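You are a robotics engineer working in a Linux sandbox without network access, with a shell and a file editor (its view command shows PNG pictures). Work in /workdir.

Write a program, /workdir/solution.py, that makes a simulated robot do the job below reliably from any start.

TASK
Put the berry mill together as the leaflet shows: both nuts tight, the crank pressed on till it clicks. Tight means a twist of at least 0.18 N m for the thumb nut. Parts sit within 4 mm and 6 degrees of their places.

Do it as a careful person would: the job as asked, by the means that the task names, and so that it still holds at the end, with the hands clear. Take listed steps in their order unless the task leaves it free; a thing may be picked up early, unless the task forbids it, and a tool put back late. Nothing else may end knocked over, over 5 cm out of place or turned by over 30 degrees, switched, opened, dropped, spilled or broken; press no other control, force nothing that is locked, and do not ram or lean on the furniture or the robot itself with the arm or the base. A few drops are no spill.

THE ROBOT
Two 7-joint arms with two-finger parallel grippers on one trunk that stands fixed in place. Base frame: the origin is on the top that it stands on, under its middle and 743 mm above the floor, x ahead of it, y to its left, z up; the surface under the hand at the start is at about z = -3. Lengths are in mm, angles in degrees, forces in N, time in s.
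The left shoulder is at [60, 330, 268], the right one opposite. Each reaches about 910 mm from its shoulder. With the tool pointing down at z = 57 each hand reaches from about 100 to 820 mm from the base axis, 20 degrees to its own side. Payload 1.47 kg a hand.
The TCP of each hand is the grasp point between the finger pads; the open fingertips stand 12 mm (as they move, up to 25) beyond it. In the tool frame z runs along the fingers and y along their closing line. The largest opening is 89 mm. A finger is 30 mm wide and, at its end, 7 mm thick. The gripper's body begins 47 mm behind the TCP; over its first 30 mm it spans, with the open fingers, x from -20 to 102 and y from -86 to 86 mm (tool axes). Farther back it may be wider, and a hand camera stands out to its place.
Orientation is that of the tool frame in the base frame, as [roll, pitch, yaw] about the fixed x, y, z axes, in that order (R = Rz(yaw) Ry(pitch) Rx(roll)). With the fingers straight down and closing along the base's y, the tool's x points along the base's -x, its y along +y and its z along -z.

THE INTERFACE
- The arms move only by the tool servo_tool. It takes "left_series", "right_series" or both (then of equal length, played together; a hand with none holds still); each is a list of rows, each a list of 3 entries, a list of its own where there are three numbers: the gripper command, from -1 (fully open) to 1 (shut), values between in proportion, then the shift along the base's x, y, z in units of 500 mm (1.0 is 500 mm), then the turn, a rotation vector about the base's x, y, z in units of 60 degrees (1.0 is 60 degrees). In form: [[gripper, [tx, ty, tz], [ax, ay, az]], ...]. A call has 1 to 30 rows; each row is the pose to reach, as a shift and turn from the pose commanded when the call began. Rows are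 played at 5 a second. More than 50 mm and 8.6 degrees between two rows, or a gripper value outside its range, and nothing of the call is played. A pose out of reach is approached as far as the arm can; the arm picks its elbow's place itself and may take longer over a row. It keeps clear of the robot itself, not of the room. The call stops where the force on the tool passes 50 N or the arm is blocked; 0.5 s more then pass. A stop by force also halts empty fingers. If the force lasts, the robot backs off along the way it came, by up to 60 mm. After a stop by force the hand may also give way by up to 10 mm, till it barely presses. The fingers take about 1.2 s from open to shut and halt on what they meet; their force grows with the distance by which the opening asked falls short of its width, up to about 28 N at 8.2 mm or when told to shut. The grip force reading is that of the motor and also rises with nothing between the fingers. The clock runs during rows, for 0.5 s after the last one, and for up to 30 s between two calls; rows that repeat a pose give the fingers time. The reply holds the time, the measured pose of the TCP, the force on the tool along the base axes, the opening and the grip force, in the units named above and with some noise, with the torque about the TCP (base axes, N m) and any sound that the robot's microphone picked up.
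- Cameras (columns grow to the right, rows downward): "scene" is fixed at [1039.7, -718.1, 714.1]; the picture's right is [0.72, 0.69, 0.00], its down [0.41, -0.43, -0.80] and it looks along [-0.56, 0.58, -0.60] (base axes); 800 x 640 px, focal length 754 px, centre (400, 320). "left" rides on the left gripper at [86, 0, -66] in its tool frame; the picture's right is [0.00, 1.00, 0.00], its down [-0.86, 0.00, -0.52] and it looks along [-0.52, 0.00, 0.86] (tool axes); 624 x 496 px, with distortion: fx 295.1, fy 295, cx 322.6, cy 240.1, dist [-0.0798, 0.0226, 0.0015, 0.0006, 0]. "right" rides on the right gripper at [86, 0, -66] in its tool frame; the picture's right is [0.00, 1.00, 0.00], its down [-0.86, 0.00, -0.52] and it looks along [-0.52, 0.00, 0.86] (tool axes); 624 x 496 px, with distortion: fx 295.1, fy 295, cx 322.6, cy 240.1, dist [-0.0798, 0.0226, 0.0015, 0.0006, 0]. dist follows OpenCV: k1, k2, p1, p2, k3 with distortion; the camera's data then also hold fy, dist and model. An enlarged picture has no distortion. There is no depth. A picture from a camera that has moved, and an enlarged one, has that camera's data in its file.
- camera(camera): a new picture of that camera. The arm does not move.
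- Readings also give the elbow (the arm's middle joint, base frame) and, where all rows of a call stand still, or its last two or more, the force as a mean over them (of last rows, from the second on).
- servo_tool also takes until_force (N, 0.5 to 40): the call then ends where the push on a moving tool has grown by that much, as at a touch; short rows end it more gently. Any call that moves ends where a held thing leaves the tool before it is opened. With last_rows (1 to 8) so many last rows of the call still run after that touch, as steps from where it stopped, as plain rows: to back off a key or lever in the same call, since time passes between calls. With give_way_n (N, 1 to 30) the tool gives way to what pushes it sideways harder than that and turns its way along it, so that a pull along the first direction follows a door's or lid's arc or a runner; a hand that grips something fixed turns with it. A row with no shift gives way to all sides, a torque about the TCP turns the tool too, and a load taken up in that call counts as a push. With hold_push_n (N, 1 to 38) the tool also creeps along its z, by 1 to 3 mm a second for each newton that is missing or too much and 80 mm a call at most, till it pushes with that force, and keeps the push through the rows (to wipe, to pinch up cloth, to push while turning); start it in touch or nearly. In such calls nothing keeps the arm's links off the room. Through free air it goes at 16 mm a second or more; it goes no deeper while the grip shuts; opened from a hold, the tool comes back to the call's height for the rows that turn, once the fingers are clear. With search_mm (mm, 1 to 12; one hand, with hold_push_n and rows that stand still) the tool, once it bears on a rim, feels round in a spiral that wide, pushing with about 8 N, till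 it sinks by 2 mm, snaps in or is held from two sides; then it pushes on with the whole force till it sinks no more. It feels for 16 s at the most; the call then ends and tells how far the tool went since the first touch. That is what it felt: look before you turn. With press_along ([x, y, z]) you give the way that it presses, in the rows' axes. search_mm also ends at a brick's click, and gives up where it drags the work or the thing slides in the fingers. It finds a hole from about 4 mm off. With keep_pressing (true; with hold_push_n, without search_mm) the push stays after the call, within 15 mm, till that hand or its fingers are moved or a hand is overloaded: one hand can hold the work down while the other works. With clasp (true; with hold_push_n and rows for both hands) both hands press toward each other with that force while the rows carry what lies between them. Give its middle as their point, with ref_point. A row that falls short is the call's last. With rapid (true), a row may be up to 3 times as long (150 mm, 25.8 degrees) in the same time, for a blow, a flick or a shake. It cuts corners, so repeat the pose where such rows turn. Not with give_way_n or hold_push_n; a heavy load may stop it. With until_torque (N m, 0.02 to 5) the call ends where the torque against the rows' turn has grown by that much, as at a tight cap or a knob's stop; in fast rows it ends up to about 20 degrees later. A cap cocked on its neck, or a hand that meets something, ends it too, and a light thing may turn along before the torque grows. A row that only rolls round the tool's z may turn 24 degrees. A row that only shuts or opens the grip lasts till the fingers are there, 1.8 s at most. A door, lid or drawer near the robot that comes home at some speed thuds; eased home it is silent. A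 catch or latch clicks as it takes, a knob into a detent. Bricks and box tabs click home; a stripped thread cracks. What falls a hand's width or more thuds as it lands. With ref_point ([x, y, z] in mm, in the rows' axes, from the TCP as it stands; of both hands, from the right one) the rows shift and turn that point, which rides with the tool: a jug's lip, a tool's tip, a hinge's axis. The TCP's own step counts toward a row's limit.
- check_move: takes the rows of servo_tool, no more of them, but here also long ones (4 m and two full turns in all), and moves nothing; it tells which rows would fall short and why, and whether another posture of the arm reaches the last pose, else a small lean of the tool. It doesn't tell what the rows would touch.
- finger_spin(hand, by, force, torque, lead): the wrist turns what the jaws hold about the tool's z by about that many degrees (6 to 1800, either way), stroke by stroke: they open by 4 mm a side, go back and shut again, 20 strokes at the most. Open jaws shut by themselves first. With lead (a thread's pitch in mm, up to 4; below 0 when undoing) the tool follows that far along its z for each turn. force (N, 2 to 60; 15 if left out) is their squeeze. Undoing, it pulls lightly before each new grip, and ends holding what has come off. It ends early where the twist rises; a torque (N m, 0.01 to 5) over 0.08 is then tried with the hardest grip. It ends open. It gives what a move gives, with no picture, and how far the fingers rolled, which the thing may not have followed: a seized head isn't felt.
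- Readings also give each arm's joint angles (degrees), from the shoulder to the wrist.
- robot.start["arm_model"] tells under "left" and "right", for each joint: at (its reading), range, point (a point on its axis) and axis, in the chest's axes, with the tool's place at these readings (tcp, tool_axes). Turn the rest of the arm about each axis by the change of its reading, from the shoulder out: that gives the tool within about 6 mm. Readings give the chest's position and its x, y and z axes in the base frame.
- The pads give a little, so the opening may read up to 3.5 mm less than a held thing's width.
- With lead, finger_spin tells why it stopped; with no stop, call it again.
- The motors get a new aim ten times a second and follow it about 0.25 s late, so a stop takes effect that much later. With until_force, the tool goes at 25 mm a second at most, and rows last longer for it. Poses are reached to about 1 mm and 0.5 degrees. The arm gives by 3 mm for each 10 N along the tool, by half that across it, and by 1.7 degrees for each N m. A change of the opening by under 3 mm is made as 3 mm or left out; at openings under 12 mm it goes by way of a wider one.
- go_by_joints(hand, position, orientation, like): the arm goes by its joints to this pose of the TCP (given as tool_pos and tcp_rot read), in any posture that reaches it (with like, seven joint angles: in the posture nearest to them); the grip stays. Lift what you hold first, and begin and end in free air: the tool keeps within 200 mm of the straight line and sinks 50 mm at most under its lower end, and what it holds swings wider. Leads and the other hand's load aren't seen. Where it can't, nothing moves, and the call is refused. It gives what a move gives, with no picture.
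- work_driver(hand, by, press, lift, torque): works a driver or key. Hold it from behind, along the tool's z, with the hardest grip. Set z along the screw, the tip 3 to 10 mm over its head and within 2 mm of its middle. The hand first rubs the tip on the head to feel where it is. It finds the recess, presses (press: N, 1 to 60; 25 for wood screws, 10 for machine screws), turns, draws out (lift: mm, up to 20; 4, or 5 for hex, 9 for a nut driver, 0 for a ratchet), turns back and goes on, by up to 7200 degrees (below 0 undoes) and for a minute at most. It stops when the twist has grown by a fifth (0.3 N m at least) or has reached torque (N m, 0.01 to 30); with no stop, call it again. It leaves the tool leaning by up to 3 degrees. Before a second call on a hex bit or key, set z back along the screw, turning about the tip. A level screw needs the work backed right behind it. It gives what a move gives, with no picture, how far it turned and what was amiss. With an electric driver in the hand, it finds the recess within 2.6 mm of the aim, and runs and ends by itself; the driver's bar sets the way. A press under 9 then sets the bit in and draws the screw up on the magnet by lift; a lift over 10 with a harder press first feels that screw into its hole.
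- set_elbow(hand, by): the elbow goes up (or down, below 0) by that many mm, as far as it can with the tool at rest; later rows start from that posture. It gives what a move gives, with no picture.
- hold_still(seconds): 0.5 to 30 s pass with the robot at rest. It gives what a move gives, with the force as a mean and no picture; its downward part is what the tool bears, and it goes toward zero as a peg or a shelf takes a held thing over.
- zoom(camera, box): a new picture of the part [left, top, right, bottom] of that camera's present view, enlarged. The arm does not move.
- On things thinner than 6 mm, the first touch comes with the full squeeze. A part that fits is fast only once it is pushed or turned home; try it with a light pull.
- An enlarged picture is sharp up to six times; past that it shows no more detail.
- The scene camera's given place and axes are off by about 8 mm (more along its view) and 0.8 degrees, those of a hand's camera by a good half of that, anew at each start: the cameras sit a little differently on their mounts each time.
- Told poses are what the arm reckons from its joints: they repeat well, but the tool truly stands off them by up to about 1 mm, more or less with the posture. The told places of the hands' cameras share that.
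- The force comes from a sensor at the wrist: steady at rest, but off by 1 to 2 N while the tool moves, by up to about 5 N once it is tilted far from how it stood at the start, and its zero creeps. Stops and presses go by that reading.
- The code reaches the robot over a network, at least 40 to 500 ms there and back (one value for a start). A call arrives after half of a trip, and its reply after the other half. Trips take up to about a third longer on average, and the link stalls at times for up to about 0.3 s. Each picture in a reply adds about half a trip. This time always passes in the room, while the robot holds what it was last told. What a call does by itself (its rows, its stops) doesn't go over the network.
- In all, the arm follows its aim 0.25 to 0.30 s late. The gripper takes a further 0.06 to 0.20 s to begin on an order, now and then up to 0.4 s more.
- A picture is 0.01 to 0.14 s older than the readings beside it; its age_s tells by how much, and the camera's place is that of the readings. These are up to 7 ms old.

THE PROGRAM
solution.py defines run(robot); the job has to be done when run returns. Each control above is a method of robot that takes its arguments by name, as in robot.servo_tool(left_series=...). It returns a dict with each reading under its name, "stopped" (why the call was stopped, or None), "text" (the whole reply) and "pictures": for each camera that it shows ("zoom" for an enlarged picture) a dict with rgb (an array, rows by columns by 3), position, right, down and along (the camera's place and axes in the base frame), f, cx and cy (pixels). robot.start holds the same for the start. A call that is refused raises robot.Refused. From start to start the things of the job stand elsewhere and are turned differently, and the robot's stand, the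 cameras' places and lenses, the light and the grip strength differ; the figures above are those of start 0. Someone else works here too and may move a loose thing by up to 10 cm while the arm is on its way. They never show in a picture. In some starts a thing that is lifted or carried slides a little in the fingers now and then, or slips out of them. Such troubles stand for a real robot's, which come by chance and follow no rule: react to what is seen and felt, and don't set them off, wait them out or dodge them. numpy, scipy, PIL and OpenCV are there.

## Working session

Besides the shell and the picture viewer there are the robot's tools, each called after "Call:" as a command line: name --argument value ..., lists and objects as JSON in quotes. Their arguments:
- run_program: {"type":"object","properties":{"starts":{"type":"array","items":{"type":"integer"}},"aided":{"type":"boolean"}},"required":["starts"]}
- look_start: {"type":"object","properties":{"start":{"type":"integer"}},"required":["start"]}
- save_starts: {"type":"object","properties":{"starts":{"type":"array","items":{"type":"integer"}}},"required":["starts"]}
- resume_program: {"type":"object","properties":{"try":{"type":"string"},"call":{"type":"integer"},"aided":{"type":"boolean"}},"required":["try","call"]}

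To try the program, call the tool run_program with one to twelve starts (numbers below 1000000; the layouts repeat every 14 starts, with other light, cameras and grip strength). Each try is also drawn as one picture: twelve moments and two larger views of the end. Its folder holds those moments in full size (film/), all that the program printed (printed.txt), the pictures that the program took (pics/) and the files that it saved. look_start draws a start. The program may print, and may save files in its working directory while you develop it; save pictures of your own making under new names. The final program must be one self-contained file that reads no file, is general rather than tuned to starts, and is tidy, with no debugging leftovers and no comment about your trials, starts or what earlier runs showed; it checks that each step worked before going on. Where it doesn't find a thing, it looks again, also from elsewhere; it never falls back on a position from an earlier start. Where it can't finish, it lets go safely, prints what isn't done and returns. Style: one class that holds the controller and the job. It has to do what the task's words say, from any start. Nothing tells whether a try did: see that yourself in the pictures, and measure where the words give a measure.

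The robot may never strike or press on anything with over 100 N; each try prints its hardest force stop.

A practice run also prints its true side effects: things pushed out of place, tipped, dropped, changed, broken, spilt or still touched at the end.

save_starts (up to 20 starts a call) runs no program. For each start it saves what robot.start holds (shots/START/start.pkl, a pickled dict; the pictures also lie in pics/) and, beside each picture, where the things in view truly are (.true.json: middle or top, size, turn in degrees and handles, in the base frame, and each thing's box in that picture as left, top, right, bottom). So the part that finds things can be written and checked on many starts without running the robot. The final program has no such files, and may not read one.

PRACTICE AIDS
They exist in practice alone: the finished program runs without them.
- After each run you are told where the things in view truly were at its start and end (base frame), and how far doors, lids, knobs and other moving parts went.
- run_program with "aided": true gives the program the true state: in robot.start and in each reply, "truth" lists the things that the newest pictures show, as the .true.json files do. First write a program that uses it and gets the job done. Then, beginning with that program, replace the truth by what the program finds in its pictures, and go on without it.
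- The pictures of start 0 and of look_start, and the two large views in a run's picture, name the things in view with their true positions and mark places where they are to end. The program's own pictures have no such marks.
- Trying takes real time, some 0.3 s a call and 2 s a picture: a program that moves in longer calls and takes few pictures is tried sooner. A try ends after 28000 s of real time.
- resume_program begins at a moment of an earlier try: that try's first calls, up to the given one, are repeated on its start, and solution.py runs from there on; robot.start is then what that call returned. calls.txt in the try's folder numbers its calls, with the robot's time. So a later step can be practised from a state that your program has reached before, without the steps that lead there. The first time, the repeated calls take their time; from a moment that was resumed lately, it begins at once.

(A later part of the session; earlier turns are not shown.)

```bash
cd /workdir && cat src/e_see.py
```

```text
# ------------------------------------------------------------------ seeing

# The stuffs' colours against the table's, as log(R/G), log(B/G), log(brightness): middles, then spreads.
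COLOURS = np.array([
    (0.00, 0.00, -0.05, 0.03, 0.035, 0.45), (0.82, -0.03, -0.80, 0.19, 0.25, 0.55),
    (0.34, -0.21, 0.00, 0.07, 0.11, 0.40), (0.31, -0.58, -0.15, 0.09, 0.25, 0.50),
    (0.09, 0.17, -0.85, 0.05, 0.08, 0.35), (0.125, 0.09, 0.35, 0.04, 0.08, 0.35),
    (-0.08, 0.46, -0.25, 0.09, 0.11, 0.45), (0.10, 0.13, 0.20, 0.05, 0.07, 0.60),
    (0.29, -0.05, -0.36, 0.055, 0.09, 0.30), (0.09, 0.17, -0.85, 0.05, 0.08, 0.45)], np.float32)
WIDE_REACHES = (16, 12, 8, 6, 4, 3, 2)


def make_view(camera, picture, mount, balls):
    """An undistorted picture with its camera's pose, and the depth at which the robot's balls cover it."""
    told = pose(picture["position"], np.array([picture["right"], picture["down"], picture["along"]]).T)
    rgb = picture["rgb"].astype(np.float32)
    level = np.log(cv2.GaussianBlur(rgb, (0, 0), 1.0) + 6)
    view = Record(camera=camera, told=told, place=told @ mount, f=picture["f"], table=None,
                  centre=np.array([picture["cx"], picture["cy"]]) - 0.5, size=np.array(rgb.shape[1::-1]),
                  tint=np.dstack([level[..., 0] - level[..., 1], level[..., 2] - level[..., 1], level.mean(2)]),
                  smooth=cv2.GaussianBlur(np.sqrt(rgb) * 16, (0, 0), 0.8),
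                  robot=np.full(rgb.shape[:2], 1e6, np.float32))
    centres = apply(inverse(view.place), balls[:, :3])
    for i in np.argsort(-centres[:, 2]):
        radius = balls[i, 3] + 0.015 * np.linalg.norm(centres[i])
        rim = centres[i] + circle(radius, sides=10) @ across(centres[i])[:2]
        if rim[:, 2].min() > 3:
            outline = np.clip(project(view, rim), -2e4, 2e4).astype(np.int32)
            cv2.fillConvexPoly(view.robot, outline, float(centres[i, 2] - balls[i, 3] / 2))
    return view


def across(direction):
    """Three unit rows: two across the direction and one along it."""
    along = unit(np.asarray(direction, float))
    first = unit(np.cross(along, X if abs(along[0]) < 0.8 else Y))
    return np.array([first, np.cross(along, first), along])


def project(view, local):
    return local[..., :2] / np.maximum(local[..., 2:], 1e-3) * view.f + view.centre


def rays_to(view, spots):
    return np.c_[(spots - view.centre) / view.f, np.ones(len(spots))]


def pick(image, spots):
    """The image's values at the spots, (..., 2)."""
    flat = spots.reshape(-1, 2).astype(np.float32)
    rows = np.resize(flat, (len(flat) // 1000 + 1, 1000, 2))
    values = cv2.remap(image, rows, None, cv2.INTER_LINEAR, borderMode=cv2.BORDER_REPLICATE)
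    return values.reshape(-1, *image.shape[2:])[:len(flat)].reshape(*spots.shape[:-1], *image.shape[2:])


def in_sight(view, local, border=2):
    """Which points, in the camera's frame, lie in the picture and are not behind the robot."""
    spots = project(view, local)
    within = ((spots > border) & (spots < view.size - 1 - border)).all(-1) & (local[..., 2] > 20)
    columns, rows = np.clip(np.round(spots), 0, view.size - 1).astype(int).T
    return within & (view.robot[rows, columns] > local[..., 2])


def table_tint(view, table):
    """The greenest of the common colours where the view meets the table top, or None."""
    local = apply(inverse(view.place), plan_grid((400, 0, table), 75, 8.0))
    tint = pick(view.tint, project(view, local))[in_sight(view, local)]
    if len(tint) < 300:
        return None
    counts, reds, blues = np.histogram2d(tint[:, 0], tint[:, 1], 80, ((-0.5, 0.3), (-0.7, 0.1)))
    counts = ndimage.gaussian_filter(counts, 1.5)
    peaks = np.argwhere((counts == ndimage.maximum_filter(counts, 7)) & (counts > 0.2 * counts.max()))
    red, blue = min(peaks, key=lambda peak: 2 * peak[0] + peak[1])
    return np.median(tint[np.hypot(tint[:, 0] - reds[red], tint[:, 1] - blues[blue]) < 0.05], axis=0)


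def likeness(view, spots):
    """For each spot and stuff, how well the colour suits it: 1 for the stuff that it suits best."""
    misfit = ((((pick(view.tint, spots) - view.table)[..., None, :] - COLOURS[:, :3]) / COLOURS[:, 3:]) ** 2).sum(-1)
    return np.exp((misfit.min(-1, keepdims=True) - misfit) / 5).astype(np.float32)


def plan_grid(middle, half, step):
    """A level square of (2 half + 1)^2 points, x in the outer order."""
    line = np.arange(-half, half + 1) * step
    return np.stack(np.meshgrid(line, line, [0.0], indexing="ij"), -1).reshape(-1, 3) + middle


def plan_view(view, grid, bodies):
    """The picture laid onto a grid: likenesses (n, n, stuffs) and where neither robot nor bodies show."""
    side, local = int(np.sqrt(len(grid))), apply(inverse(view.place), grid)
    seen, origin = in_sight(view, local), view.place[:3, 3]
    colours = np.zeros((len(grid), len(COLOURS)), np.float32)
    colours[seen] = likeness(view, project(view, local[seen]))
    covered = np.zeros(len(grid), bool)
    covered[seen] = cast(bodies, origin, grid[seen] - origin)[3] >= 0
    seen = seen.reshape(side, side) & ~ndimage.binary_dilation(covered.reshape(side, side))
    return colours.reshape(side, side, -1) * seen[..., None], seen.astype(np.float32)


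def table_outline(views, table):
    """The convex outline of the table top, as far as the views show it."""
    grid = plan_grid((350, 0, table), 110, 10.0)
    green = np.max([ndimage.binary_opening(plan_view(view, grid, ())[0][..., TABLE] > 0.9) for view in views], 0)
    patches = ndimage.label(ndimage.binary_opening(green, iterations=2))[0].ravel()
    sizes = np.bincount(patches, patches > 0)
    return cv2.convexHull(grid[sizes[patches] > 0.2 * sizes.max(), :2].astype(np.float32))


def inside(outline, spot):
    """How far the spot lies inside the outline; below 0 outside."""
    return cv2.pointPolygonTest(outline, (float(spot[0]), float(spot[1])), True)


def likely_spots(views, shape, bodies, middle, reach):
    """Places where the views show a patch of the shape's main stuff amid the table, the best first."""
    step = max(shape.radius / 8, reach / 150)
    grid = plan_grid(middle, int(reach / step), step)
    total, weight, size = 0.0, 0.5, shape.radius / step
    for view in views:
        colours, seen = plan_view(view, grid, bodies)
        near, wide = (ndimage.gaussian_filter(seen, share * size) for share in (0.35, 1.1))
        patch = ndimage.gaussian_filter(colours[..., shape.stuff[0]], 0.35 * size)
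        table = ndimage.gaussian_filter(colours[..., TABLE], 1.1 * size) / np.maximum(wide, 0.1)
        total, weight = total + patch * np.minimum(table * 2, 1), weight + near
    score = total / weight
    peaks = np.flatnonzero((score == ndimage.maximum_filter(score, int(size) + 2)) & (score > 0.06))
    return grid[peaks[np.argsort(-score.ravel()[peaks])]]


def match(views, shape, places, slack, bodies):
    """Slides the shape, in each of the places, up to `slack` over the table; the best score and place."""
    step, half = shape.radius / 13, 22
    middle, spare = np.mean([apply(place, shape.middle) for place in places], axis=0), int(slack / step) + 1
    inner, side = plan_grid(middle, half, step), 2 * half + 1
    laid = [(view, *plan_view(view, plan_grid(middle, half + spare, step), bodies)) for view in views]
    worth = [seen[half:-half, half:-half].mean() * unit(view.place[:3, 3] - middle)[2] for view, _, seen in laid]
    laid = [laid[i] for i in np.argsort(worth)[::-1][:3]]
    main, best = shape.stuff[0], (0.0, places[0])
    for place in places:
        suits, asked = 0.0, 0.0
        for view, colours, seen in laid:
            origin = view.place[:3, 3]
            _, _, stuff, owner = (array.reshape(side, side, -1)[..., 0]
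                                  for array in cast([(shape, place)], origin, inner - origin))
            body = owner >= 0
            ring = ndimage.binary_dilation(body, iterations=2) & ~body
            foreign = np.maximum(colours[..., main], 0.6 * (seen - colours[..., TABLE]))
            asked = asked + slide(foreign, ring) + 0.15 * body.sum() / len(laid)
            for each in np.unique(stuff[body]):
                patch = (stuff == each) * (body.sum() / (stuff == each).sum()) ** 0.25
                suits, asked = suits + slide(colours[..., each], patch), asked + slide(seen, patch)
        score = suits / (asked + 1e-6) * 1.15
        if score.max() > best[0]:
            offset = (np.array(np.unravel_index(score.argmax(), score.shape)) - spare) * step
            best = float(score.max()), moved(place, (*offset, 0))
    return best


def slide(image, template):
    return cv2.matchTemplate(np.ascontiguousarray(image), template.astype(np.float32), cv2.TM_CCORR)


def resting(shape, down, yaw, spot, table):
    """The shape lying on the table with its side `down` below and its middle over the spot."""
    rotation = Rotation.align_vectors([-Z], [down])[0].as_matrix()
    place = turn(Z, yaw) @ pose(rotation=rotation)
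    middle = apply(place, shape.middle)
    return moved(place, (spot[0] - middle[0], spot[1] - middle[1], table - apply(place, shape.corners)[:, 2].min()))


def search(views, kind, shape, down, level, spot, bodies):
    """The best score and place for such a thing near the spot, lying on its side `down` at the level."""
    period = 360 / len(kind.twins) if abs(down[2]) == 1 else 360
    places = [resting(shape, down, yaw, spot, level) for yaw in np.arange(0, period, 20)]
    score, place = match(views, shape, places, shape.radius * 0.7, bodies)
    if score < 0.25:
        return score, place
    return match(views, shape, [spun(shape, place, yaw) for yaw in range(-12, 13, 4)], shape.radius * 0.2, bodies)


def spun(shape, place, yaw):
    """The place turned about the upright through the shape's middle."""
    pivot = pose(apply(place, shape.middle))
    return pivot @ turn(Z, yaw) @ inverse(pivot) @ place


def find_leaflet(views, table, bodies):
    """The leaflet, from the notch that it cuts into the table and from its printed pictures: score and place."""
    step, half, spare = 10.0, 115, 30
    low = [plan_view(view, plan_grid((350, 0, table), half, step), bodies) for view in views]
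    green = np.max([colours[..., TABLE] for colours, _ in low], axis=0)
    ground = 2 * green - np.max([seen for _, seen in low], axis=0)
    prints = {}
    for height, view in itertools.product(PRINTED, views):
        local = apply(inverse(view.place), plan_grid((350, 0, table + height), half, step))
        red = ((pick(view.tint, project(view, local))[:, 0] - view.table[0]) * in_sight(view, local)).reshape(green.shape)
        ink, paper = ndimage.uniform_filter(1.0 * (red > 0.21), 3), 1.0 * (abs(red - 0.13) < 0.07)
        prints.setdefault(height, []).append((ink, ndimage.uniform_filter(paper, 2)))
    cells, best = plan_grid((0, 0, 0), spare, step), (-np.inf, None)
    for yaw in range(0, 360, 3):
        x, y, _ = apply(turn(Z, -yaw), cells).T.reshape(3, 2 * spare + 1, -1)

        def mean(inner, outer, near, far):
            area = (abs(x) >= inner) & (abs(x) < outer) & (y > near) & (y < far)
            return slide(ground, area / area.sum())

        def at(image, *offset):
            return np.roll(image, -np.round(apply(turn(Z, yaw), (*offset, 0))[:2] / step).astype(int), (0, 1))

        score = mean(0, 220, -136, -100) - mean(0, 200, -92, 0) + mean(222, 270, -110, -50) / 2
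        for height, columns in PRINTED.items():
            marks = np.max([ink * at(paper, 52, 0) * at(paper, -52, 0) for ink, paper in prints[height]], axis=0)
            marks = ndimage.maximum_filter(marks, 2)
            score += 0.6 * sum(at(marks, column, 141 * height / 265 - 96) for column in columns)[spare:-spare, spare:-spare]
        if score.max() > best[0]:
            offset = (np.array(np.unravel_index(score.argmax(), score.shape)) - (half - spare)) * step
            best = float(score.max()), shift(350 + offset[0], offset[1], table) @ turn(Z, yaw)
    return best


def find_table_end(views, leaflet, bodies):
    """The pose of the table's edge behind the leaflet: x runs along it and y away from the table."""
    grid = plan_grid((0, -150, 0), 170, 5.0)
    laid = [plan_view(view, apply(leaflet, grid), bodies) for view in views]
    green = ndimage.binary_opening(np.max([colours[..., TABLE] > 0.9 for colours, _ in laid], axis=0), iterations=2)
    beyond = np.max([seen for _, seen in laid], axis=0).astype(bool) & ~green
    border = grid[(green & ndimage.binary_dilation(ndimage.binary_opening(beyond, iterations=2))).ravel()]

    def sharpness(yaw):
        counts = [np.histogram(line, 400, (-1200, 1200))[0] * 1.0 for line in apply(turn(Z, -yaw), border).T[:2]]
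        return (ndimage.gaussian_filter1d(counts, 1.0) ** 2).sum() * (1 - (yaw / 25) ** 2)

    square = turn(Z, max(np.arange(-12, 12.1, 0.5), key=sharpness))
    depth = apply(inverse(square), grid)[:, 1].reshape(green.shape)
    end = max(range(90, 131, 5), key=lambda end: (green.astype(float) - beyond)[(depth > 60) & (depth < end)].sum())
    return leaflet @ square @ shift(y=end)


def edge_points(view, shape, local, others, spacing=6.0):
    """Points of the shape (at `local` in the camera's frame) on edges that should show, and their pixel normals."""
    front = (shape.normals @ inverse(local)[:3, 3] > shape.levels)[shape.faces]
    ends = shape.corners[shape.edges[(front[:, 0] != front[:, 1]) | (front[:, 0] & ~shape.smooth)]]
    spans = np.diff(project(view, apply(local, ends)), axis=1)[:, 0]
    counts = np.minimum(np.linalg.norm(spans, axis=1) / spacing + 0.7, 60).astype(int)
    share = np.concatenate([(np.arange(count) + 0.5) / max(count, 1) for count in counts])[:, None]
    ends, normals = np.repeat(ends, counts, 0), np.repeat(unit(spans)[:, ::-1] * (1, -1), counts, 0)
    points = ends[:, 0] * (1 - share) + ends[:, 1] * share
    shown = in_sight(view, apply(local, points), 6)
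    points, normals = points[shown], normals[shown]
    spots = project(view, apply(local, points))
    bodies = [(shape, local)] + [(other_shape, inverse(view.place) @ place) for other_shape, place in others]
    rays = rays_to(view, np.vstack([spots, spots + 1.5 * normals, spots - 1.5 * normals]))
    depth, facing, stuff, _ = (np.split(array, 3) for array in cast(bodies, np.zeros(3), rays))
    step = (stuff[1] != stuff[2]) | ((facing[1] * facing[2]).sum(1) < 0.9) | (abs(depth[1] - depth[2]) > 6)
    shown = step & (depth[0] > apply(local, points)[:, 2] - 0.8)
    return points[shown], normals[shown]


def edge_offsets(view, spots, normals, reach):
    """How far along each normal the most telling edge of the picture lies; nan where there is none."""
    steps = np.arange(-reach - 1, reach + 1.01, 0.5)
    lines = spots[:, None] + normals[:, None] * steps[:, None]
    profile = sum(pick(view.smooth, lines + normals[:, None, ::-1] * (side, -side)) for side in (-2, 0, 2)) / 3
    change = profile[:, 2:] - profile[:, :-2]
    slope = np.linalg.norm(change - 0.6 * change.mean(2, keepdims=True), axis=2)
    before, here, after, steps = slope[:, :-2], slope[:, 1:-1], slope[:, 2:], steps[2:-2]
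    worth = np.where((here > before) & (here >= after), np.sqrt(here) * np.exp(-(steps / reach) ** 2), 0)
    best = np.arange(len(spots)), worth.argmax(1)
    bend = np.minimum(before[best] - 2 * here[best] + after[best], -1e-6)
    return np.where(worth[best] > 0.9, steps[best[1]] + 0.25 * (before[best] - after[best]) / bend, np.nan)


def fit_edges(views, shape, model, spreads, others=(), reaches=(9, 6, 4, 3, 2)):
    """Adjusts numbers, each expected within its spread, till the shape at model(numbers, view), a pose in the
    camera's frame, lies on the pictures' edges. Returns them and the share of its edges that were found."""
    spreads, numbers, support = np.asarray(spreads, float), np.zeros(len(spreads)), 0.0
    for reach in reaches:
        pairs, asked = [], 0
        for view in views:
            local = model(numbers * spreads, view)
            points, normals = edge_points(view, shape, local, others)
            spots = project(view, apply(local, points))
            offsets = edge_offsets(view, spots, normals, reach) if len(points) else np.zeros(0)
            found, asked = np.isfinite(offsets), asked + len(points)
            pairs.append((view, points[found], normals[found], ((spots * normals).sum(1) + offsets)[found]))

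        def misses(trial):
            return np.concatenate([(project(view, apply(model(trial * spreads, view), points)) * normals).sum(1) - at
                                   for view, points, normals, at in pairs])

        miss = misses(numbers)
        if len(miss) < 8:
            return numbers * spreads, 0.0
        rates = np.column_stack([(misses(numbers + 0.01 * axis) - miss) / 0.01 for axis in np.eye(len(numbers))])
        step = np.zeros(len(numbers))
        for _ in range(6):
            weights = min(1, 60 * len(views) / len(miss)) / (1 + ((miss + rates @ step) / (reach / 3)) ** 2)
            step = -np.linalg.solve((rates.T * weights) @ rates + np.eye(len(step)), (rates.T * weights) @ miss + numbers)
        numbers, support = numbers + step, np.sum(abs(miss + rates @ step) < 1.5) / asked
    return numbers * spreads, support


def refine(views, shape, place, spreads, others=(), reaches=(9, 6, 4, 3, 2), pivot=None):
    """The place put right by the edges, free within the spreads along and about the pivot's axes; also the support."""
    pivot = pose(apply(place, shape.middle)) if pivot is None else pivot

    def placed(numbers):
        return pivot @ nudge(numbers) @ inverse(pivot) @ place

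    numbers, support = fit_edges(views, shape, lambda numbers, view: inverse(view.place) @ placed(numbers),
                                 spreads, others, reaches)
    return placed(numbers), support


def agreement(view, shape, place, others=()):
    """How well the view's colours suit the shape at the place, and the share of the shape that it shows."""
    origin = view.place[:3, 3]
    middle = apply(place, shape.middle)
    rays = plan_grid((0, 0, 0), 20, shape.radius / 18) @ across(middle - origin) + middle - origin
    depth, _, stuff, owner = cast([(shape, place)], origin, rays)
    rays, depth, stuff = rays[owner == 0], depth[owner == 0], stuff[owner == 0]
    local = (rays * depth[:, None]) @ view.place[:3, :3]
    shown = in_sight(view, local) & (cast(others, origin, rays)[0] > depth)
    if not shown.any():
        return 0.0, 0.0
    return likeness(view, project(view, local[shown]))[np.arange(shown.sum()), stuff[shown]].mean(), shown.mean()




def settle(views, shape, place, others, spread=6.0):
    """Fits a thing that lies on the table to the views that show it best: its place and how well it suits."""
    middle = apply(place, shape.middle)
    worth = np.array([agreement(view, shape, place, others)[1] * view.f / np.linalg.norm(middle - view.place[:3, 3])
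                      * (1.0 if view.camera in HANDS else 0.2) for view in views])
    views = [views[i] for i in np.argsort(-worth)[:4] if worth[i] > 0.3 * worth.max()]
    if not views:
        return place, 0.0
    reaches = [reach for reach in WIDE_REACHES if reach <= max(worth.max() * spread * 1.5, 4)] + [2]
    place, support = refine(views, shape, place, (spread, spread, 0.7, 0.2, 0.2, spread), others, reaches)
    suits, shown = np.array([agreement(view, shape, place, others) for view in views]).T
    return place, support * (suits @ shown) / (shown.sum() + 0.01)


def fit_leaflet(views, guess, table, others):
    """The leaflet's place and scale, by its edges, and their support."""
    foot = moved(guess, (0, 0, table - guess[2, 3])) @ shift(y=-96)

    def placed(numbers):
        return foot @ shift(*numbers[:2]) @ turn(Z, numbers[2]) @ shift(y=96 * (1 + numbers[3]))

    def model(numbers, view):
        local = inverse(view.place) @ placed(numbers)
        return pose(local[:3, 3] / (1 + numbers[3]), local[:3, :3])

    numbers, support = fit_edges(views, build(LEAFLET.solids[:1]), model, (10, 10, 3, 0.04), others, (12, 9, 6, 4, 3))
    return Record(place=placed(numbers), scale=1 + numbers[3], support=support)
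```

```bash
cd /workdir && cat src/g_motion.py src/h_handle.py src/x_dev.py
```

```text
# -------------------------------------------------------------------- job

CAMERAS = (*HANDS, "scene")
SWIVELS = (0, 35, -35, 70, -70)
ARM_MARGIN = 12.0
OVERVIEWS = [(150, -170), (450, -330), (720, -150)]
FURTHER_OVERVIEWS = [(600, -560), (200, -580), (450, -30), (20, -120), (900, -200)]
SURE, FAIRLY_SURE, STILL_THERE = 0.55, 0.4, 0.3  # how well edges and colours have to suit a thing
SLIPS = [np.eye(4), turn(Y, 12), turn(Y, -12), shift(x=6), shift(x=-6), shift(z=6)]
JOINT_WEIGHTS = np.array([1.0, 1.0, 0.7, 0.7, 0.4, 0.4, 0.2])


class MillBuilder:
    """Controls the two arms and puts the mill together. A step that fails raises RuntimeError."""

    def __init__(self, robot):
        self.robot, self.now = robot, dict(robot.start)
        self.opening = {hand: self.width(hand) for hand in HANDS}
        self.aim = {hand: self.tool(hand) for hand in HANDS}
        self.load = {hand: None for hand in HANDS}
        self.rest, self.first_figure = {}, np.vstack([self.figure(hand) for hand in HANDS])
        self.things, self.room = [], []
        self.table, self.scale = 0.0, USUAL_SCALE
        self.frame = self.outline = self.leaflet = self.wall = None
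        self.views, self.floor = [], 285.0
        self.mounts = {camera: np.eye(4) for camera in CAMERAS}
        self.tints = {camera: [] for camera in CAMERAS}
        self.way_out = {hand: [] for hand in HANDS}
        self.snapped = False
        self.random = np.random.default_rng(0)

    # ---------------------------------------------------------- readings

    def call(self, control, **arguments):
        reply = getattr(self.robot, control)(**arguments)
        self.now.update(reply)
        self.snapped = self.snapped or "snap" in reply["text"]
        for hand, thing in self.load.items():
            if thing:
                thing.place = self.tool(hand) @ thing.hold
                if "left the tool" in (reply.get("stopped") or ""):
                    self.miss(thing, "slipped out of the fingers")
        return reply

    def miss(self, thing, how):
        """Notes that a thing has to be looked for again, and breaks off the step."""
        thing.lost = True
        self.load = {hand: None if load is thing else load for hand, load in self.load.items()}
        raise RuntimeError(f"the {thing.kind.name} {how}")

    def tool(self, hand):
        rotation = Rotation.from_euler("xyz", self.now[hand + "_tcp_rot"], degrees=True)
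        return pose(self.now[hand + "_tool_pos"], rotation.as_matrix())

    def joints(self, hand):
        return np.array(self.now[hand + "_joint angles"])

    def width(self, hand):
        return self.now[hand + "_grip_width"]

    def force(self, hand):
        return np.array(self.now[hand + "_force"])

    def unloaded(self, hand):
        """Where the tool would stand if nothing pushed it."""
        tool = self.tool(hand)
        return tool @ pose(-(self.force(hand) @ tool[:3, :3]) * (0.15, 0.15, 0.3))

    # -------------------------------------------------- what is in the way

    def bodies(self, *without):
        """The room and the things in it, but for those named, those in the hands and those that are lost."""
        left_out = [id(thing) for thing in (*without, *self.load.values())]
        return self.room + [(thing.shape, thing.place) for thing in self.things
                            if id(thing) not in left_out and not thing.lost]

    def scenery(self, *without):
        """What may hide something in a picture."""
        held = [thing for thing in self.load.values() if thing and not any(thing is each for each in without)]
        return self.bodies(*without)[1:] + [(thing.shape, thing.place) for thing in held]

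    def mill(self):
        """The frame and the parts that sit in it."""
        return [thing for thing in self.things if thing.seat is not None]

    def loose(self):
        return [thing for thing in self.things if thing.seat is None and thing.kind.seats]

    def gear(self, hand):
        """The gripper and what it holds, as balls in the tool frame."""
        balls, load = hand_balls(self.width(hand)), self.load[hand]
        if load:
            points = apply(load.hold, skin(load.shape))
            balls = np.vstack([balls, np.c_[points, np.full(len(points), 2.0)]])
        return balls

    def figure(self, hand, joints=None, loaded=True):
        """An arm with its column and gripper, as balls in the base frame."""
        frames = link_frames(hand, self.joints(hand) if joints is None else joints)
        gear = self.gear(hand) if loaded else hand_balls(self.width(hand))
        tool = self.tool(hand)[None] if joints is None else tool_of(*frames)
        return np.vstack([column(hand), np.c_[arm_centres(hand, *frames)[0], ARM_BALLS[:, 3]],
                          np.c_[carried(tool, gear)[0], gear[:, 3]]])

    def arm_gaps(self, hand, joints, bodies, partner, gear=None):
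        """For each posture, how much room the arm has to spare; with `gear`, the gripper too."""
        frames = link_frames(hand, joints)
        arm, radii = arm_centres(hand, *frames), ARM_BALLS[:, 3]
        balls = hand_balls(WIDEST) if gear is None else gear
        ends, own, fore = carried(tool_of(*frames), balls), column(hand), ARM_LINKS >= 3
        gaps = [body_gaps(arm[:, ARM_LINKS > 0], radii[ARM_LINKS > 0], bodies) - ARM_MARGIN,
                ball_gaps(arm, radii, partner[:, :3], partner[:, 3]) - ARM_MARGIN,
                ball_gaps(ends, balls[:, 3], partner[:, :3], partner[:, 3]) - ARM_MARGIN,
                ball_gaps(ends, balls[:, 3], own[:, :3], own[:, 3]),
                ball_gaps(arm[:, fore], radii[fore], own[:, :3], own[:, 3]) - ARM_MARGIN,
                ball_gaps(ends, balls[:, 3], arm[:, ARM_LINKS < 4], radii[ARM_LINKS < 4]) - ARM_MARGIN,
                ball_gaps(arm[:, ARM_LINKS > 3], radii[ARM_LINKS > 3],
                          arm[:, ARM_LINKS < 2], radii[ARM_LINKS < 2]) - ARM_MARGIN]
        if gear is not None:
            gaps.append(body_gaps(ends, balls[:, 3], bodies))
        return np.min(gaps, axis=0)

    def postures(self, hand, chains, bodies, partner=None):
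        """For chains of tool poses (n, steps, 4, 4): costs (inf where none fits) and the postures along them."""
        partner = self.figure(other(hand), self.rest.get(other(hand))) if partner is None else partner
        tools = np.repeat(chains, len(SWIVELS), axis=0)
        found, costs = np.zeros((*tools.shape[:2], 7)), np.zeros(len(tools))
        alive = np.arange(len(tools))
        joints = seed_postures(hand, chains[:, 0], SWIVELS) if len(tools) else None
        for step in range(tools.shape[1]):
            if len(alive):
                joints, solved = solve_joints(hand, tools[alive, step], joints, wrap_wrist=step == 0)
                alive, joints = alive[solved], joints[solved]
            if len(alive):
                gaps = self.arm_gaps(hand, joints, bodies, partner)
                costs[alive] = np.maximum(costs[alive], awkwardness(joints) + 2 * np.clip(1 - gaps / 28, 0, 1))
                found[alive, step] = joints
                alive, joints = alive[gaps > 0], joints[gaps > 0]
        costs = np.where(np.isin(np.arange(len(tools)), alive), costs, np.inf).reshape(-1, len(SWIVELS))
        best = np.arange(len(chains)) * len(SWIVELS) + costs.argmin(1)
        return costs.min(1), found[best]

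    # ------------------------------------------------------------ moving

    def rows(self, hand, poses, speed):
        """Servo rows that lead the tool through the poses at about `speed` mm a second."""
        start = last = self.aim[hand]
        command, rows = float(np.clip(1 - 2 * self.opening[hand] / WIDEST, -1, 1)), []
        for goal in poses:
            distance, angle = apart(last, goal)
            count = int(max(distance, angle * 6) / (speed / 5)) + 1
            for share in np.arange(1, count + 1) / count:
                step = gap(start, blend(last, goal, share))
                rows.append([command, (step[:3] / 500).tolist(), (step[3:] / 60).tolist()])
            last = goal
        return rows

    def glide(self, hand, *poses, speed=120.0, wait=1, **options):
        """Moves the tool along straight lines; returns why it was stopped, if it was."""
        rows = self.rows(hand, poses, speed)
        while len(rows) + wait > 30:
            speed *= 1.2
            rows = self.rows(hand, poses, speed)
        stopped = self.call("servo_tool", **{hand + "_series": rows + rows[-1:] * wait}, **options)["stopped"]
        self.aim[hand] = self.unloaded(hand) if stopped or "hold_push_n" in options else poses[-1]
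        return stopped

    def set_grip(self, hand, opening):
        self.opening[hand] = float(np.clip(opening, 0, WIDEST))
        self.glide(hand, self.aim[hand], wait=3 + int(abs(self.width(hand) - opening) / 14))

    def route(self, hand, goal):
        """Postures by which the arm gets to the goal posture through free air, or None."""
        start, bodies, gear = self.joints(hand), self.bodies(), self.gear(hand)
        partner = self.figure(other(hand))
        ends = np.array([start, goal])
        need = np.minimum(self.arm_gaps(hand, ends, bodies, partner, gear) - 2, 22)
        upright = forward(hand, ends)[:, 2, 2].max() + (0.2 if self.load[hand] else 1.0)
        floor = min(self.floor, lowest(forward(hand, ends), gear).min()) - 8

        def free(joints):
            aside = np.linalg.norm((joints[:, None] - ends) * JOINT_WEIGHTS, axis=2)
            wanted = np.minimum((need + 1.5 * aside).min(1), np.maximum(need.min(), 0) + 22).clip(None, 22)
            tools = forward(hand, joints)
            return ((self.arm_gaps(hand, joints, bodies, partner, gear) >= np.minimum(wanted, eager))
                    & (tools[:, 2, 2] <= upright) & (lowest(tools, gear) > floor))

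        def passable(a, b):
            return free(np.linspace(a, b, int(np.abs((a - b) * JOINT_WEIGHTS).sum() / 3) + 3)[1:-1]).all()

        for count, spread, eager in ((0, 0, 22), (120, 14, 22), (240, 30, 12), (400, 55, 4)):
            between = start + self.random.uniform(-0.1, 1.1, (count, 1)).clip(0, 1) * (goal - start)
            between += self.random.normal(0, spread, (count, 7)) * (1, 0.7, 0.7, 0.7, 0.4, 0.5, 1)
            between -= self.random.uniform(0, 30, (count, 1)) * (0, 1, 0, 0, 0, -1, 0)
            between = between.clip(LOWEST, HIGHEST)
            nodes = np.vstack([ends, between[free(between)]]) if count else ends
            lengths = np.linalg.norm((nodes[:, None] - nodes) * JOINT_WEIGHTS, axis=2) + 6
            checked = set()
            for _ in range(70):
                before = csgraph.dijkstra(lengths, indices=0, return_predecessors=True)[1]
                path = [1]
                while path[-1] > 0:
                    path.append(before[path[-1]])
                if path[-1] < 0:
                    break
                for a, b in zip(path, path[1:]):
                    if (a, b) not in checked and not passable(nodes[a], nodes[b]):
                        lengths[a, b] = lengths[b, a] = np.inf
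                        break
                    checked.add((a, b))
                else:
                    return nodes[path[::-1]]
        return None

    def swing(self, hand, goal):
        """One joint move. Where the robot will not make it, the tool is led along the same way."""
        tool = forward(hand, goal)[0]
        angles = Rotation.from_matrix(tool[:3, :3]).as_euler("xyz", degrees=True)
        try:
            stopped = self.call("go_by_joints", hand=hand, position=tool[:3, 3].tolist(),
                                orientation=angles.tolist(), like=goal.tolist())["stopped"]
            self.aim[hand] = self.tool(hand)
        except self.robot.Refused:
            stopped = self.glide(hand, *forward(hand, np.linspace(self.joints(hand), goal, 7)[1:]), speed=180)
        if stopped:
            raise RuntimeError(f"the {hand} arm was stopped on its way")

    def travel(self, hand, goal):
        """Brings the arm to a posture through free air."""
        self.withdraw(hand)
        for _ in range(3):
            path = self.route(hand, goal)
            if path is None:
                raise RuntimeError(f"the {hand} arm finds no free way")
            for posture in (end for start, stop in zip(path, path[1:]) for end in legs(hand, start, stop)):
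                self.swing(hand, posture)
                if np.abs(self.joints(hand) - posture).max() > 12:
                    break
            else:
                return
        if apart(self.tool(hand), forward(hand, goal)[0])[0] > 10:
            raise RuntimeError(f"the {hand} arm does not get there")

    def choose_rest(self, hand):
        """A folded posture in which the arm leaves the table to the other one."""
        folds = np.array([(heading, lift, 0, elbow, 0, 180 - elbow - lift, 0) for heading in range(-100, 91, 10)
                          for lift, elbow in ((-50, 150), (-50, 125), (-30, 100), (-20, 80), (-5, 60))], float)
        gaps = self.arm_gaps(hand, folds, self.bodies(), column(other(hand)), hand_balls(WIDEST))
        inward, low = np.clip(folds[:, 0] / 60 + 0.6, 0, 1), np.maximum(620 - forward(hand, folds)[:, 2, 3], 0)
        worth = np.minimum(gaps, 22) - np.abs(folds[:, 0] + 70) / 30 + folds[:, 3] / 20 - inward * low / 30
        worth += np.minimum(-apply(inverse(self.wall), forward(hand, folds)[:, :3, 3])[:, 1], 220) / 15
        self.rest[hand] = folds[worth.argmax()]

    def parked(self, hand):
        return np.abs(self.joints(hand) - self.rest[hand]).max() < 8

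    def make_way_for(self, hand):
        """Parks the other arm."""
        if not self.parked(other(hand)):
            self.travel(other(hand), self.rest[other(hand)])

    def withdraw(self, hand):
        """Leads the tool back into free air by the way that was noted when it went in."""
        poses, self.way_out[hand] = self.way_out[hand], []
        if poses:
            self.glide(hand, *poses, speed=80)

    # ----------------------------------------------- taking and putting

    def sized(self, p):
        """A pose given in the parts' nominal sizes, at this mill's scale."""
        return pose(p[:3, 3] * self.scale, p[:3, :3])

    def hold_of(self, grip):
        """The tool's pose in the part's frame for a grip."""
        back = fingertip(grip.width * self.scale) * grip.rotation[:, 2]
        return pose(grip.tips * self.scale - back, grip.rotation)

    def spread(self, grip, play):
        return min(grip.width * self.scale + play, WIDEST)

    def free_ways(self, hand, options, bodies, least=0.5):
        """Fills in cost and postures of options (each with chain, gear and cost); returns those that work."""
        clear = []
        for option in options:
            balls = hand_balls(option.opening)
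            gaps = body_gaps(carried(option.chain, balls), balls[:, 3] + 0.1 * (balls[:, 3] - 3.5), bodies, least + 8)
            if gaps.min() > least:
                option.cost += (least + 8 - gaps.min()) / 16
                clear.append(option)
        if not clear:
            return []
        costs, postures = self.postures(hand, np.array([option.chain for option in clear]), bodies)
        for option, cost, joints in zip(clear, costs, postures):
            option.cost, option.joints, option.hand = option.cost + cost, joints, hand
        return sorted((option for option in clear if np.isfinite(option.cost)), key=lambda option: option.cost)

    def ways_to_take(self, hand, thing, place, grips):
        options = []
        for grip, twin, play in itertools.product(grips, thing.kind.twins, (26,)):
            at = place @ turn(Z, twin) @ self.hold_of(grip)
            chain = np.array([at @ shift(z=-85), at @ shift(z=-40), at, moved(at, 70 * Z)])
            options.append(Record(grip=grip, twin=twin, opening=self.spread(grip, play), chain=chain, cost=grip.cost))
        return self.free_ways(hand, options, self.bodies(thing) + [(thing.shape, place)])

    def ways_to_put(self, hand, thing, frame, seats, grips):
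        options = []
        for grip, seat, twin in itertools.product(grips, seats, thing.kind.twins):
            held = turn(Z, twin) @ self.hold_of(grip)
            chain = [frame @ self.sized(shift(*offset) @ seat) @ held for offset in thing.kind.way]
            chain = np.array(chain + [chain[-1] @ shift(z=-60)])
            options.append(Record(grip=grip, seat=seat, twin=twin, opening=self.spread(grip, 4), chain=chain, cost=0))
        return self.free_ways(hand, options, self.bodies(thing))

    def plan(self, thing, seats):
        """The cheapest pair of a way to take the thing and a way to put it in a seat, or None."""
        pairs = []
        for hand in HANDS:
            takes = self.ways_to_take(hand, thing, thing.place, thing.kind.grips)
            grips = list({id(take.grip): take.grip for take in takes}.values())
            puts = self.ways_to_put(hand, thing, self.frame.place, seats, grips)
            pairs += [(take, put) for take in takes for put in puts if take.grip is put.grip]
        return min(pairs, key=lambda pair: pair[0].cost + pair[1].cost, default=None)


import pickle,time,builtins,os
_f=open('dev.txt' if os.path.exists('printed.txt') or 'runs' in os.getcwd() else '/dev/stdout','a') if 'runs' in os.getcwd() or os.path.exists('printed.txt') else __import__('sys').stdout
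def print(*a): builtins.print(*a,file=_f,flush=True)
NAMES={'mill frame':FRAME,'juice pan':PAN,'long-shafted roller':LONG_ROLLER,'short-shafted roller':SHORT_ROLLER,'bearing cap':CAP,'thumb nut':NUT,'wooden hopper':HOPPER,'crank':CRANK,'roller cradle':CRADLE,'leaflet':LEAFLET}
def true_place(t,s,z0):
    k=NAMES[t['name']];c=np.array(t['centre'],float)
    sh=build(k.solids,s if k is not LEAFLET else t['size'][0]/420)
    R=turn(Z,t['yaw'])
    if k in(LONG_ROLLER,SHORT_ROLLER): R=turn(Z,t['yaw']+90)
    if k is CRANK: R=turn(Z,t['yaw']-90)@turn(X,90)
    return sh,moved(R,c-R[:3,:3]@sh.middle)
class Dev(MillBuilder):
    quiet=False
    def __init__(s,robot):
        cv2.setNumThreads(1)
        if 'left_tool_pos' not in robot.start: robot.start.update(robot.hold_still(seconds=.5))
        MillBuilder.__init__(s,robot)
    def call(s,control,**k):
        t=time.time()
        try: r=MillBuilder.call(s,control,**k)
        except s.robot.Refused as e: print('REFUSED',control,e,np.round(k.get('position',0)),np.round(k.get('like',0)));raise
        h=k.get('hand') or ('left' if 'left_series' in k else 'right' if 'right_series' in k else getattr(s,'lasth','right'));s.lasth=h
        if 'left_tool_pos' in r and not s.quiet:
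            print(control[:5],{a:(np.round(b).astype(int).tolist() if isinstance(b,list) else b) for a,b in k.items() if 'series' not in a and a not in('position','orientation','like','hand')},'STOP' if r['stopped'] else '',h[0],r[h+'_tool_pos'],r[h+'_tcp_rot'],'F',r[h+'_force'],'M',r[h+'_moment'],'w',r[h+'_grip_width'],r[h+'_grasp_force'],'q',np.round(r[h+'_joint angles']).astype(int).tolist(),[l for l in r['text'].split('\n') if not l.startswith(('left','right','time','chest'))])
        return r
    def look(s,camera,*a):
        v=MillBuilder.look(s,camera,*a);s.raw=getattr(s,'raw',[]);v.no=len(s.raw)
        s.raw.append(dict(camera=camera,picture=s.now['pictures']['zoom'],balls=np.vstack([s.figure(h,loaded=False) for h in HANDS]),truth=s.now.get('truth'),full=not a,tool={h:s.tool(h) for h in HANDS}));return v
    def truth(s,T):
        f=[t for t in T if t['name']=='mill frame'][0];s.scale=f['size'][0]/200;s.table=f['foot_top_z'][0]
        s.things=[]
        for t in T:
            sh,p=true_place(t,s.scale,s.table);s.things.append(Record(kind=NAMES[t['name']],shape=sh,place=p,seat=None,hold=None))
        s.frame=s.of(FRAME)[0];s.room=fixtures(s.table)
        s.wall=shift(y=2000);s.floor=130
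        for l in s.of(LEAFLET): s.room.append((build([box((-3000,3000),(100,400),(-800,2000),WHITE)]),l.place));s.wall=l.place@shift(y=100)
        for h in HANDS: s.choose_rest(h)
    def of(s,k): return [t for t in s.things if t.kind is k]
    def shot(s,h,tag,box=None):
        r=s.robot.zoom(camera=h,box=box) if box else s.robot.camera(camera=h)
        c=dict(list(r['pictures'].values())[0]);c['tag']=tag;c['hand']=h;c['tool']=s.tool(h) if h in HANDS else None;c['truth']=r.get('truth');c['width']=s.width(h) if h in HANDS else 0
        s.log=getattr(s,'log',[])+[c];pickle.dump(s.log,open('log.pkl','wb'));return c
    def zoomat(s,h,tag,P,rad):
        c=s.tool(h)@CAMERA_MOUNT if h in HANDS else None
        if h in HANDS: d=apply(inverse(c),P);f,cx,cy,W,H=285,322.6,240.1,624,496
        else:
            c=s.robot.start['pictures']['scene'];d=np.array([c['right'],c['down'],c['along']])@(P-np.array(c['position']));f,cx,cy,W,H=c['f'],400,320,800,640
        u,v=d[:2]/d[2]*f+[cx,cy];r=f*rad/d[2]
        return s.shot(h,tag,[int(max(0,u-r*1.25)),int(max(0,v-r)),int(min(W,u+r*1.25)),int(min(H,v+r))])
    def tour(s,h,tag,P,rad,views):
        for az,el,d in views:
            T=looking_at(P,d,az,el);o=s.free_ways(h,[Record(chain=np.array([T]),opening=s.width(h),cost=0)],s.bodies())
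            if not o: print('skip',tag,az,el);continue
            try: s.travel(h,o[0].joints[0])
            except RuntimeError as e: print(e);continue
            s.call('hold_still',seconds=.5);s.zoomat(h,tag,P,rad)
    def alltruth(s):
        T={}
        for c in('scene','left','right'):
            for t in s.robot.camera(camera=c)['truth']: T[t['name'],tuple(t['centre'])]=t
        return list(T.values())
```

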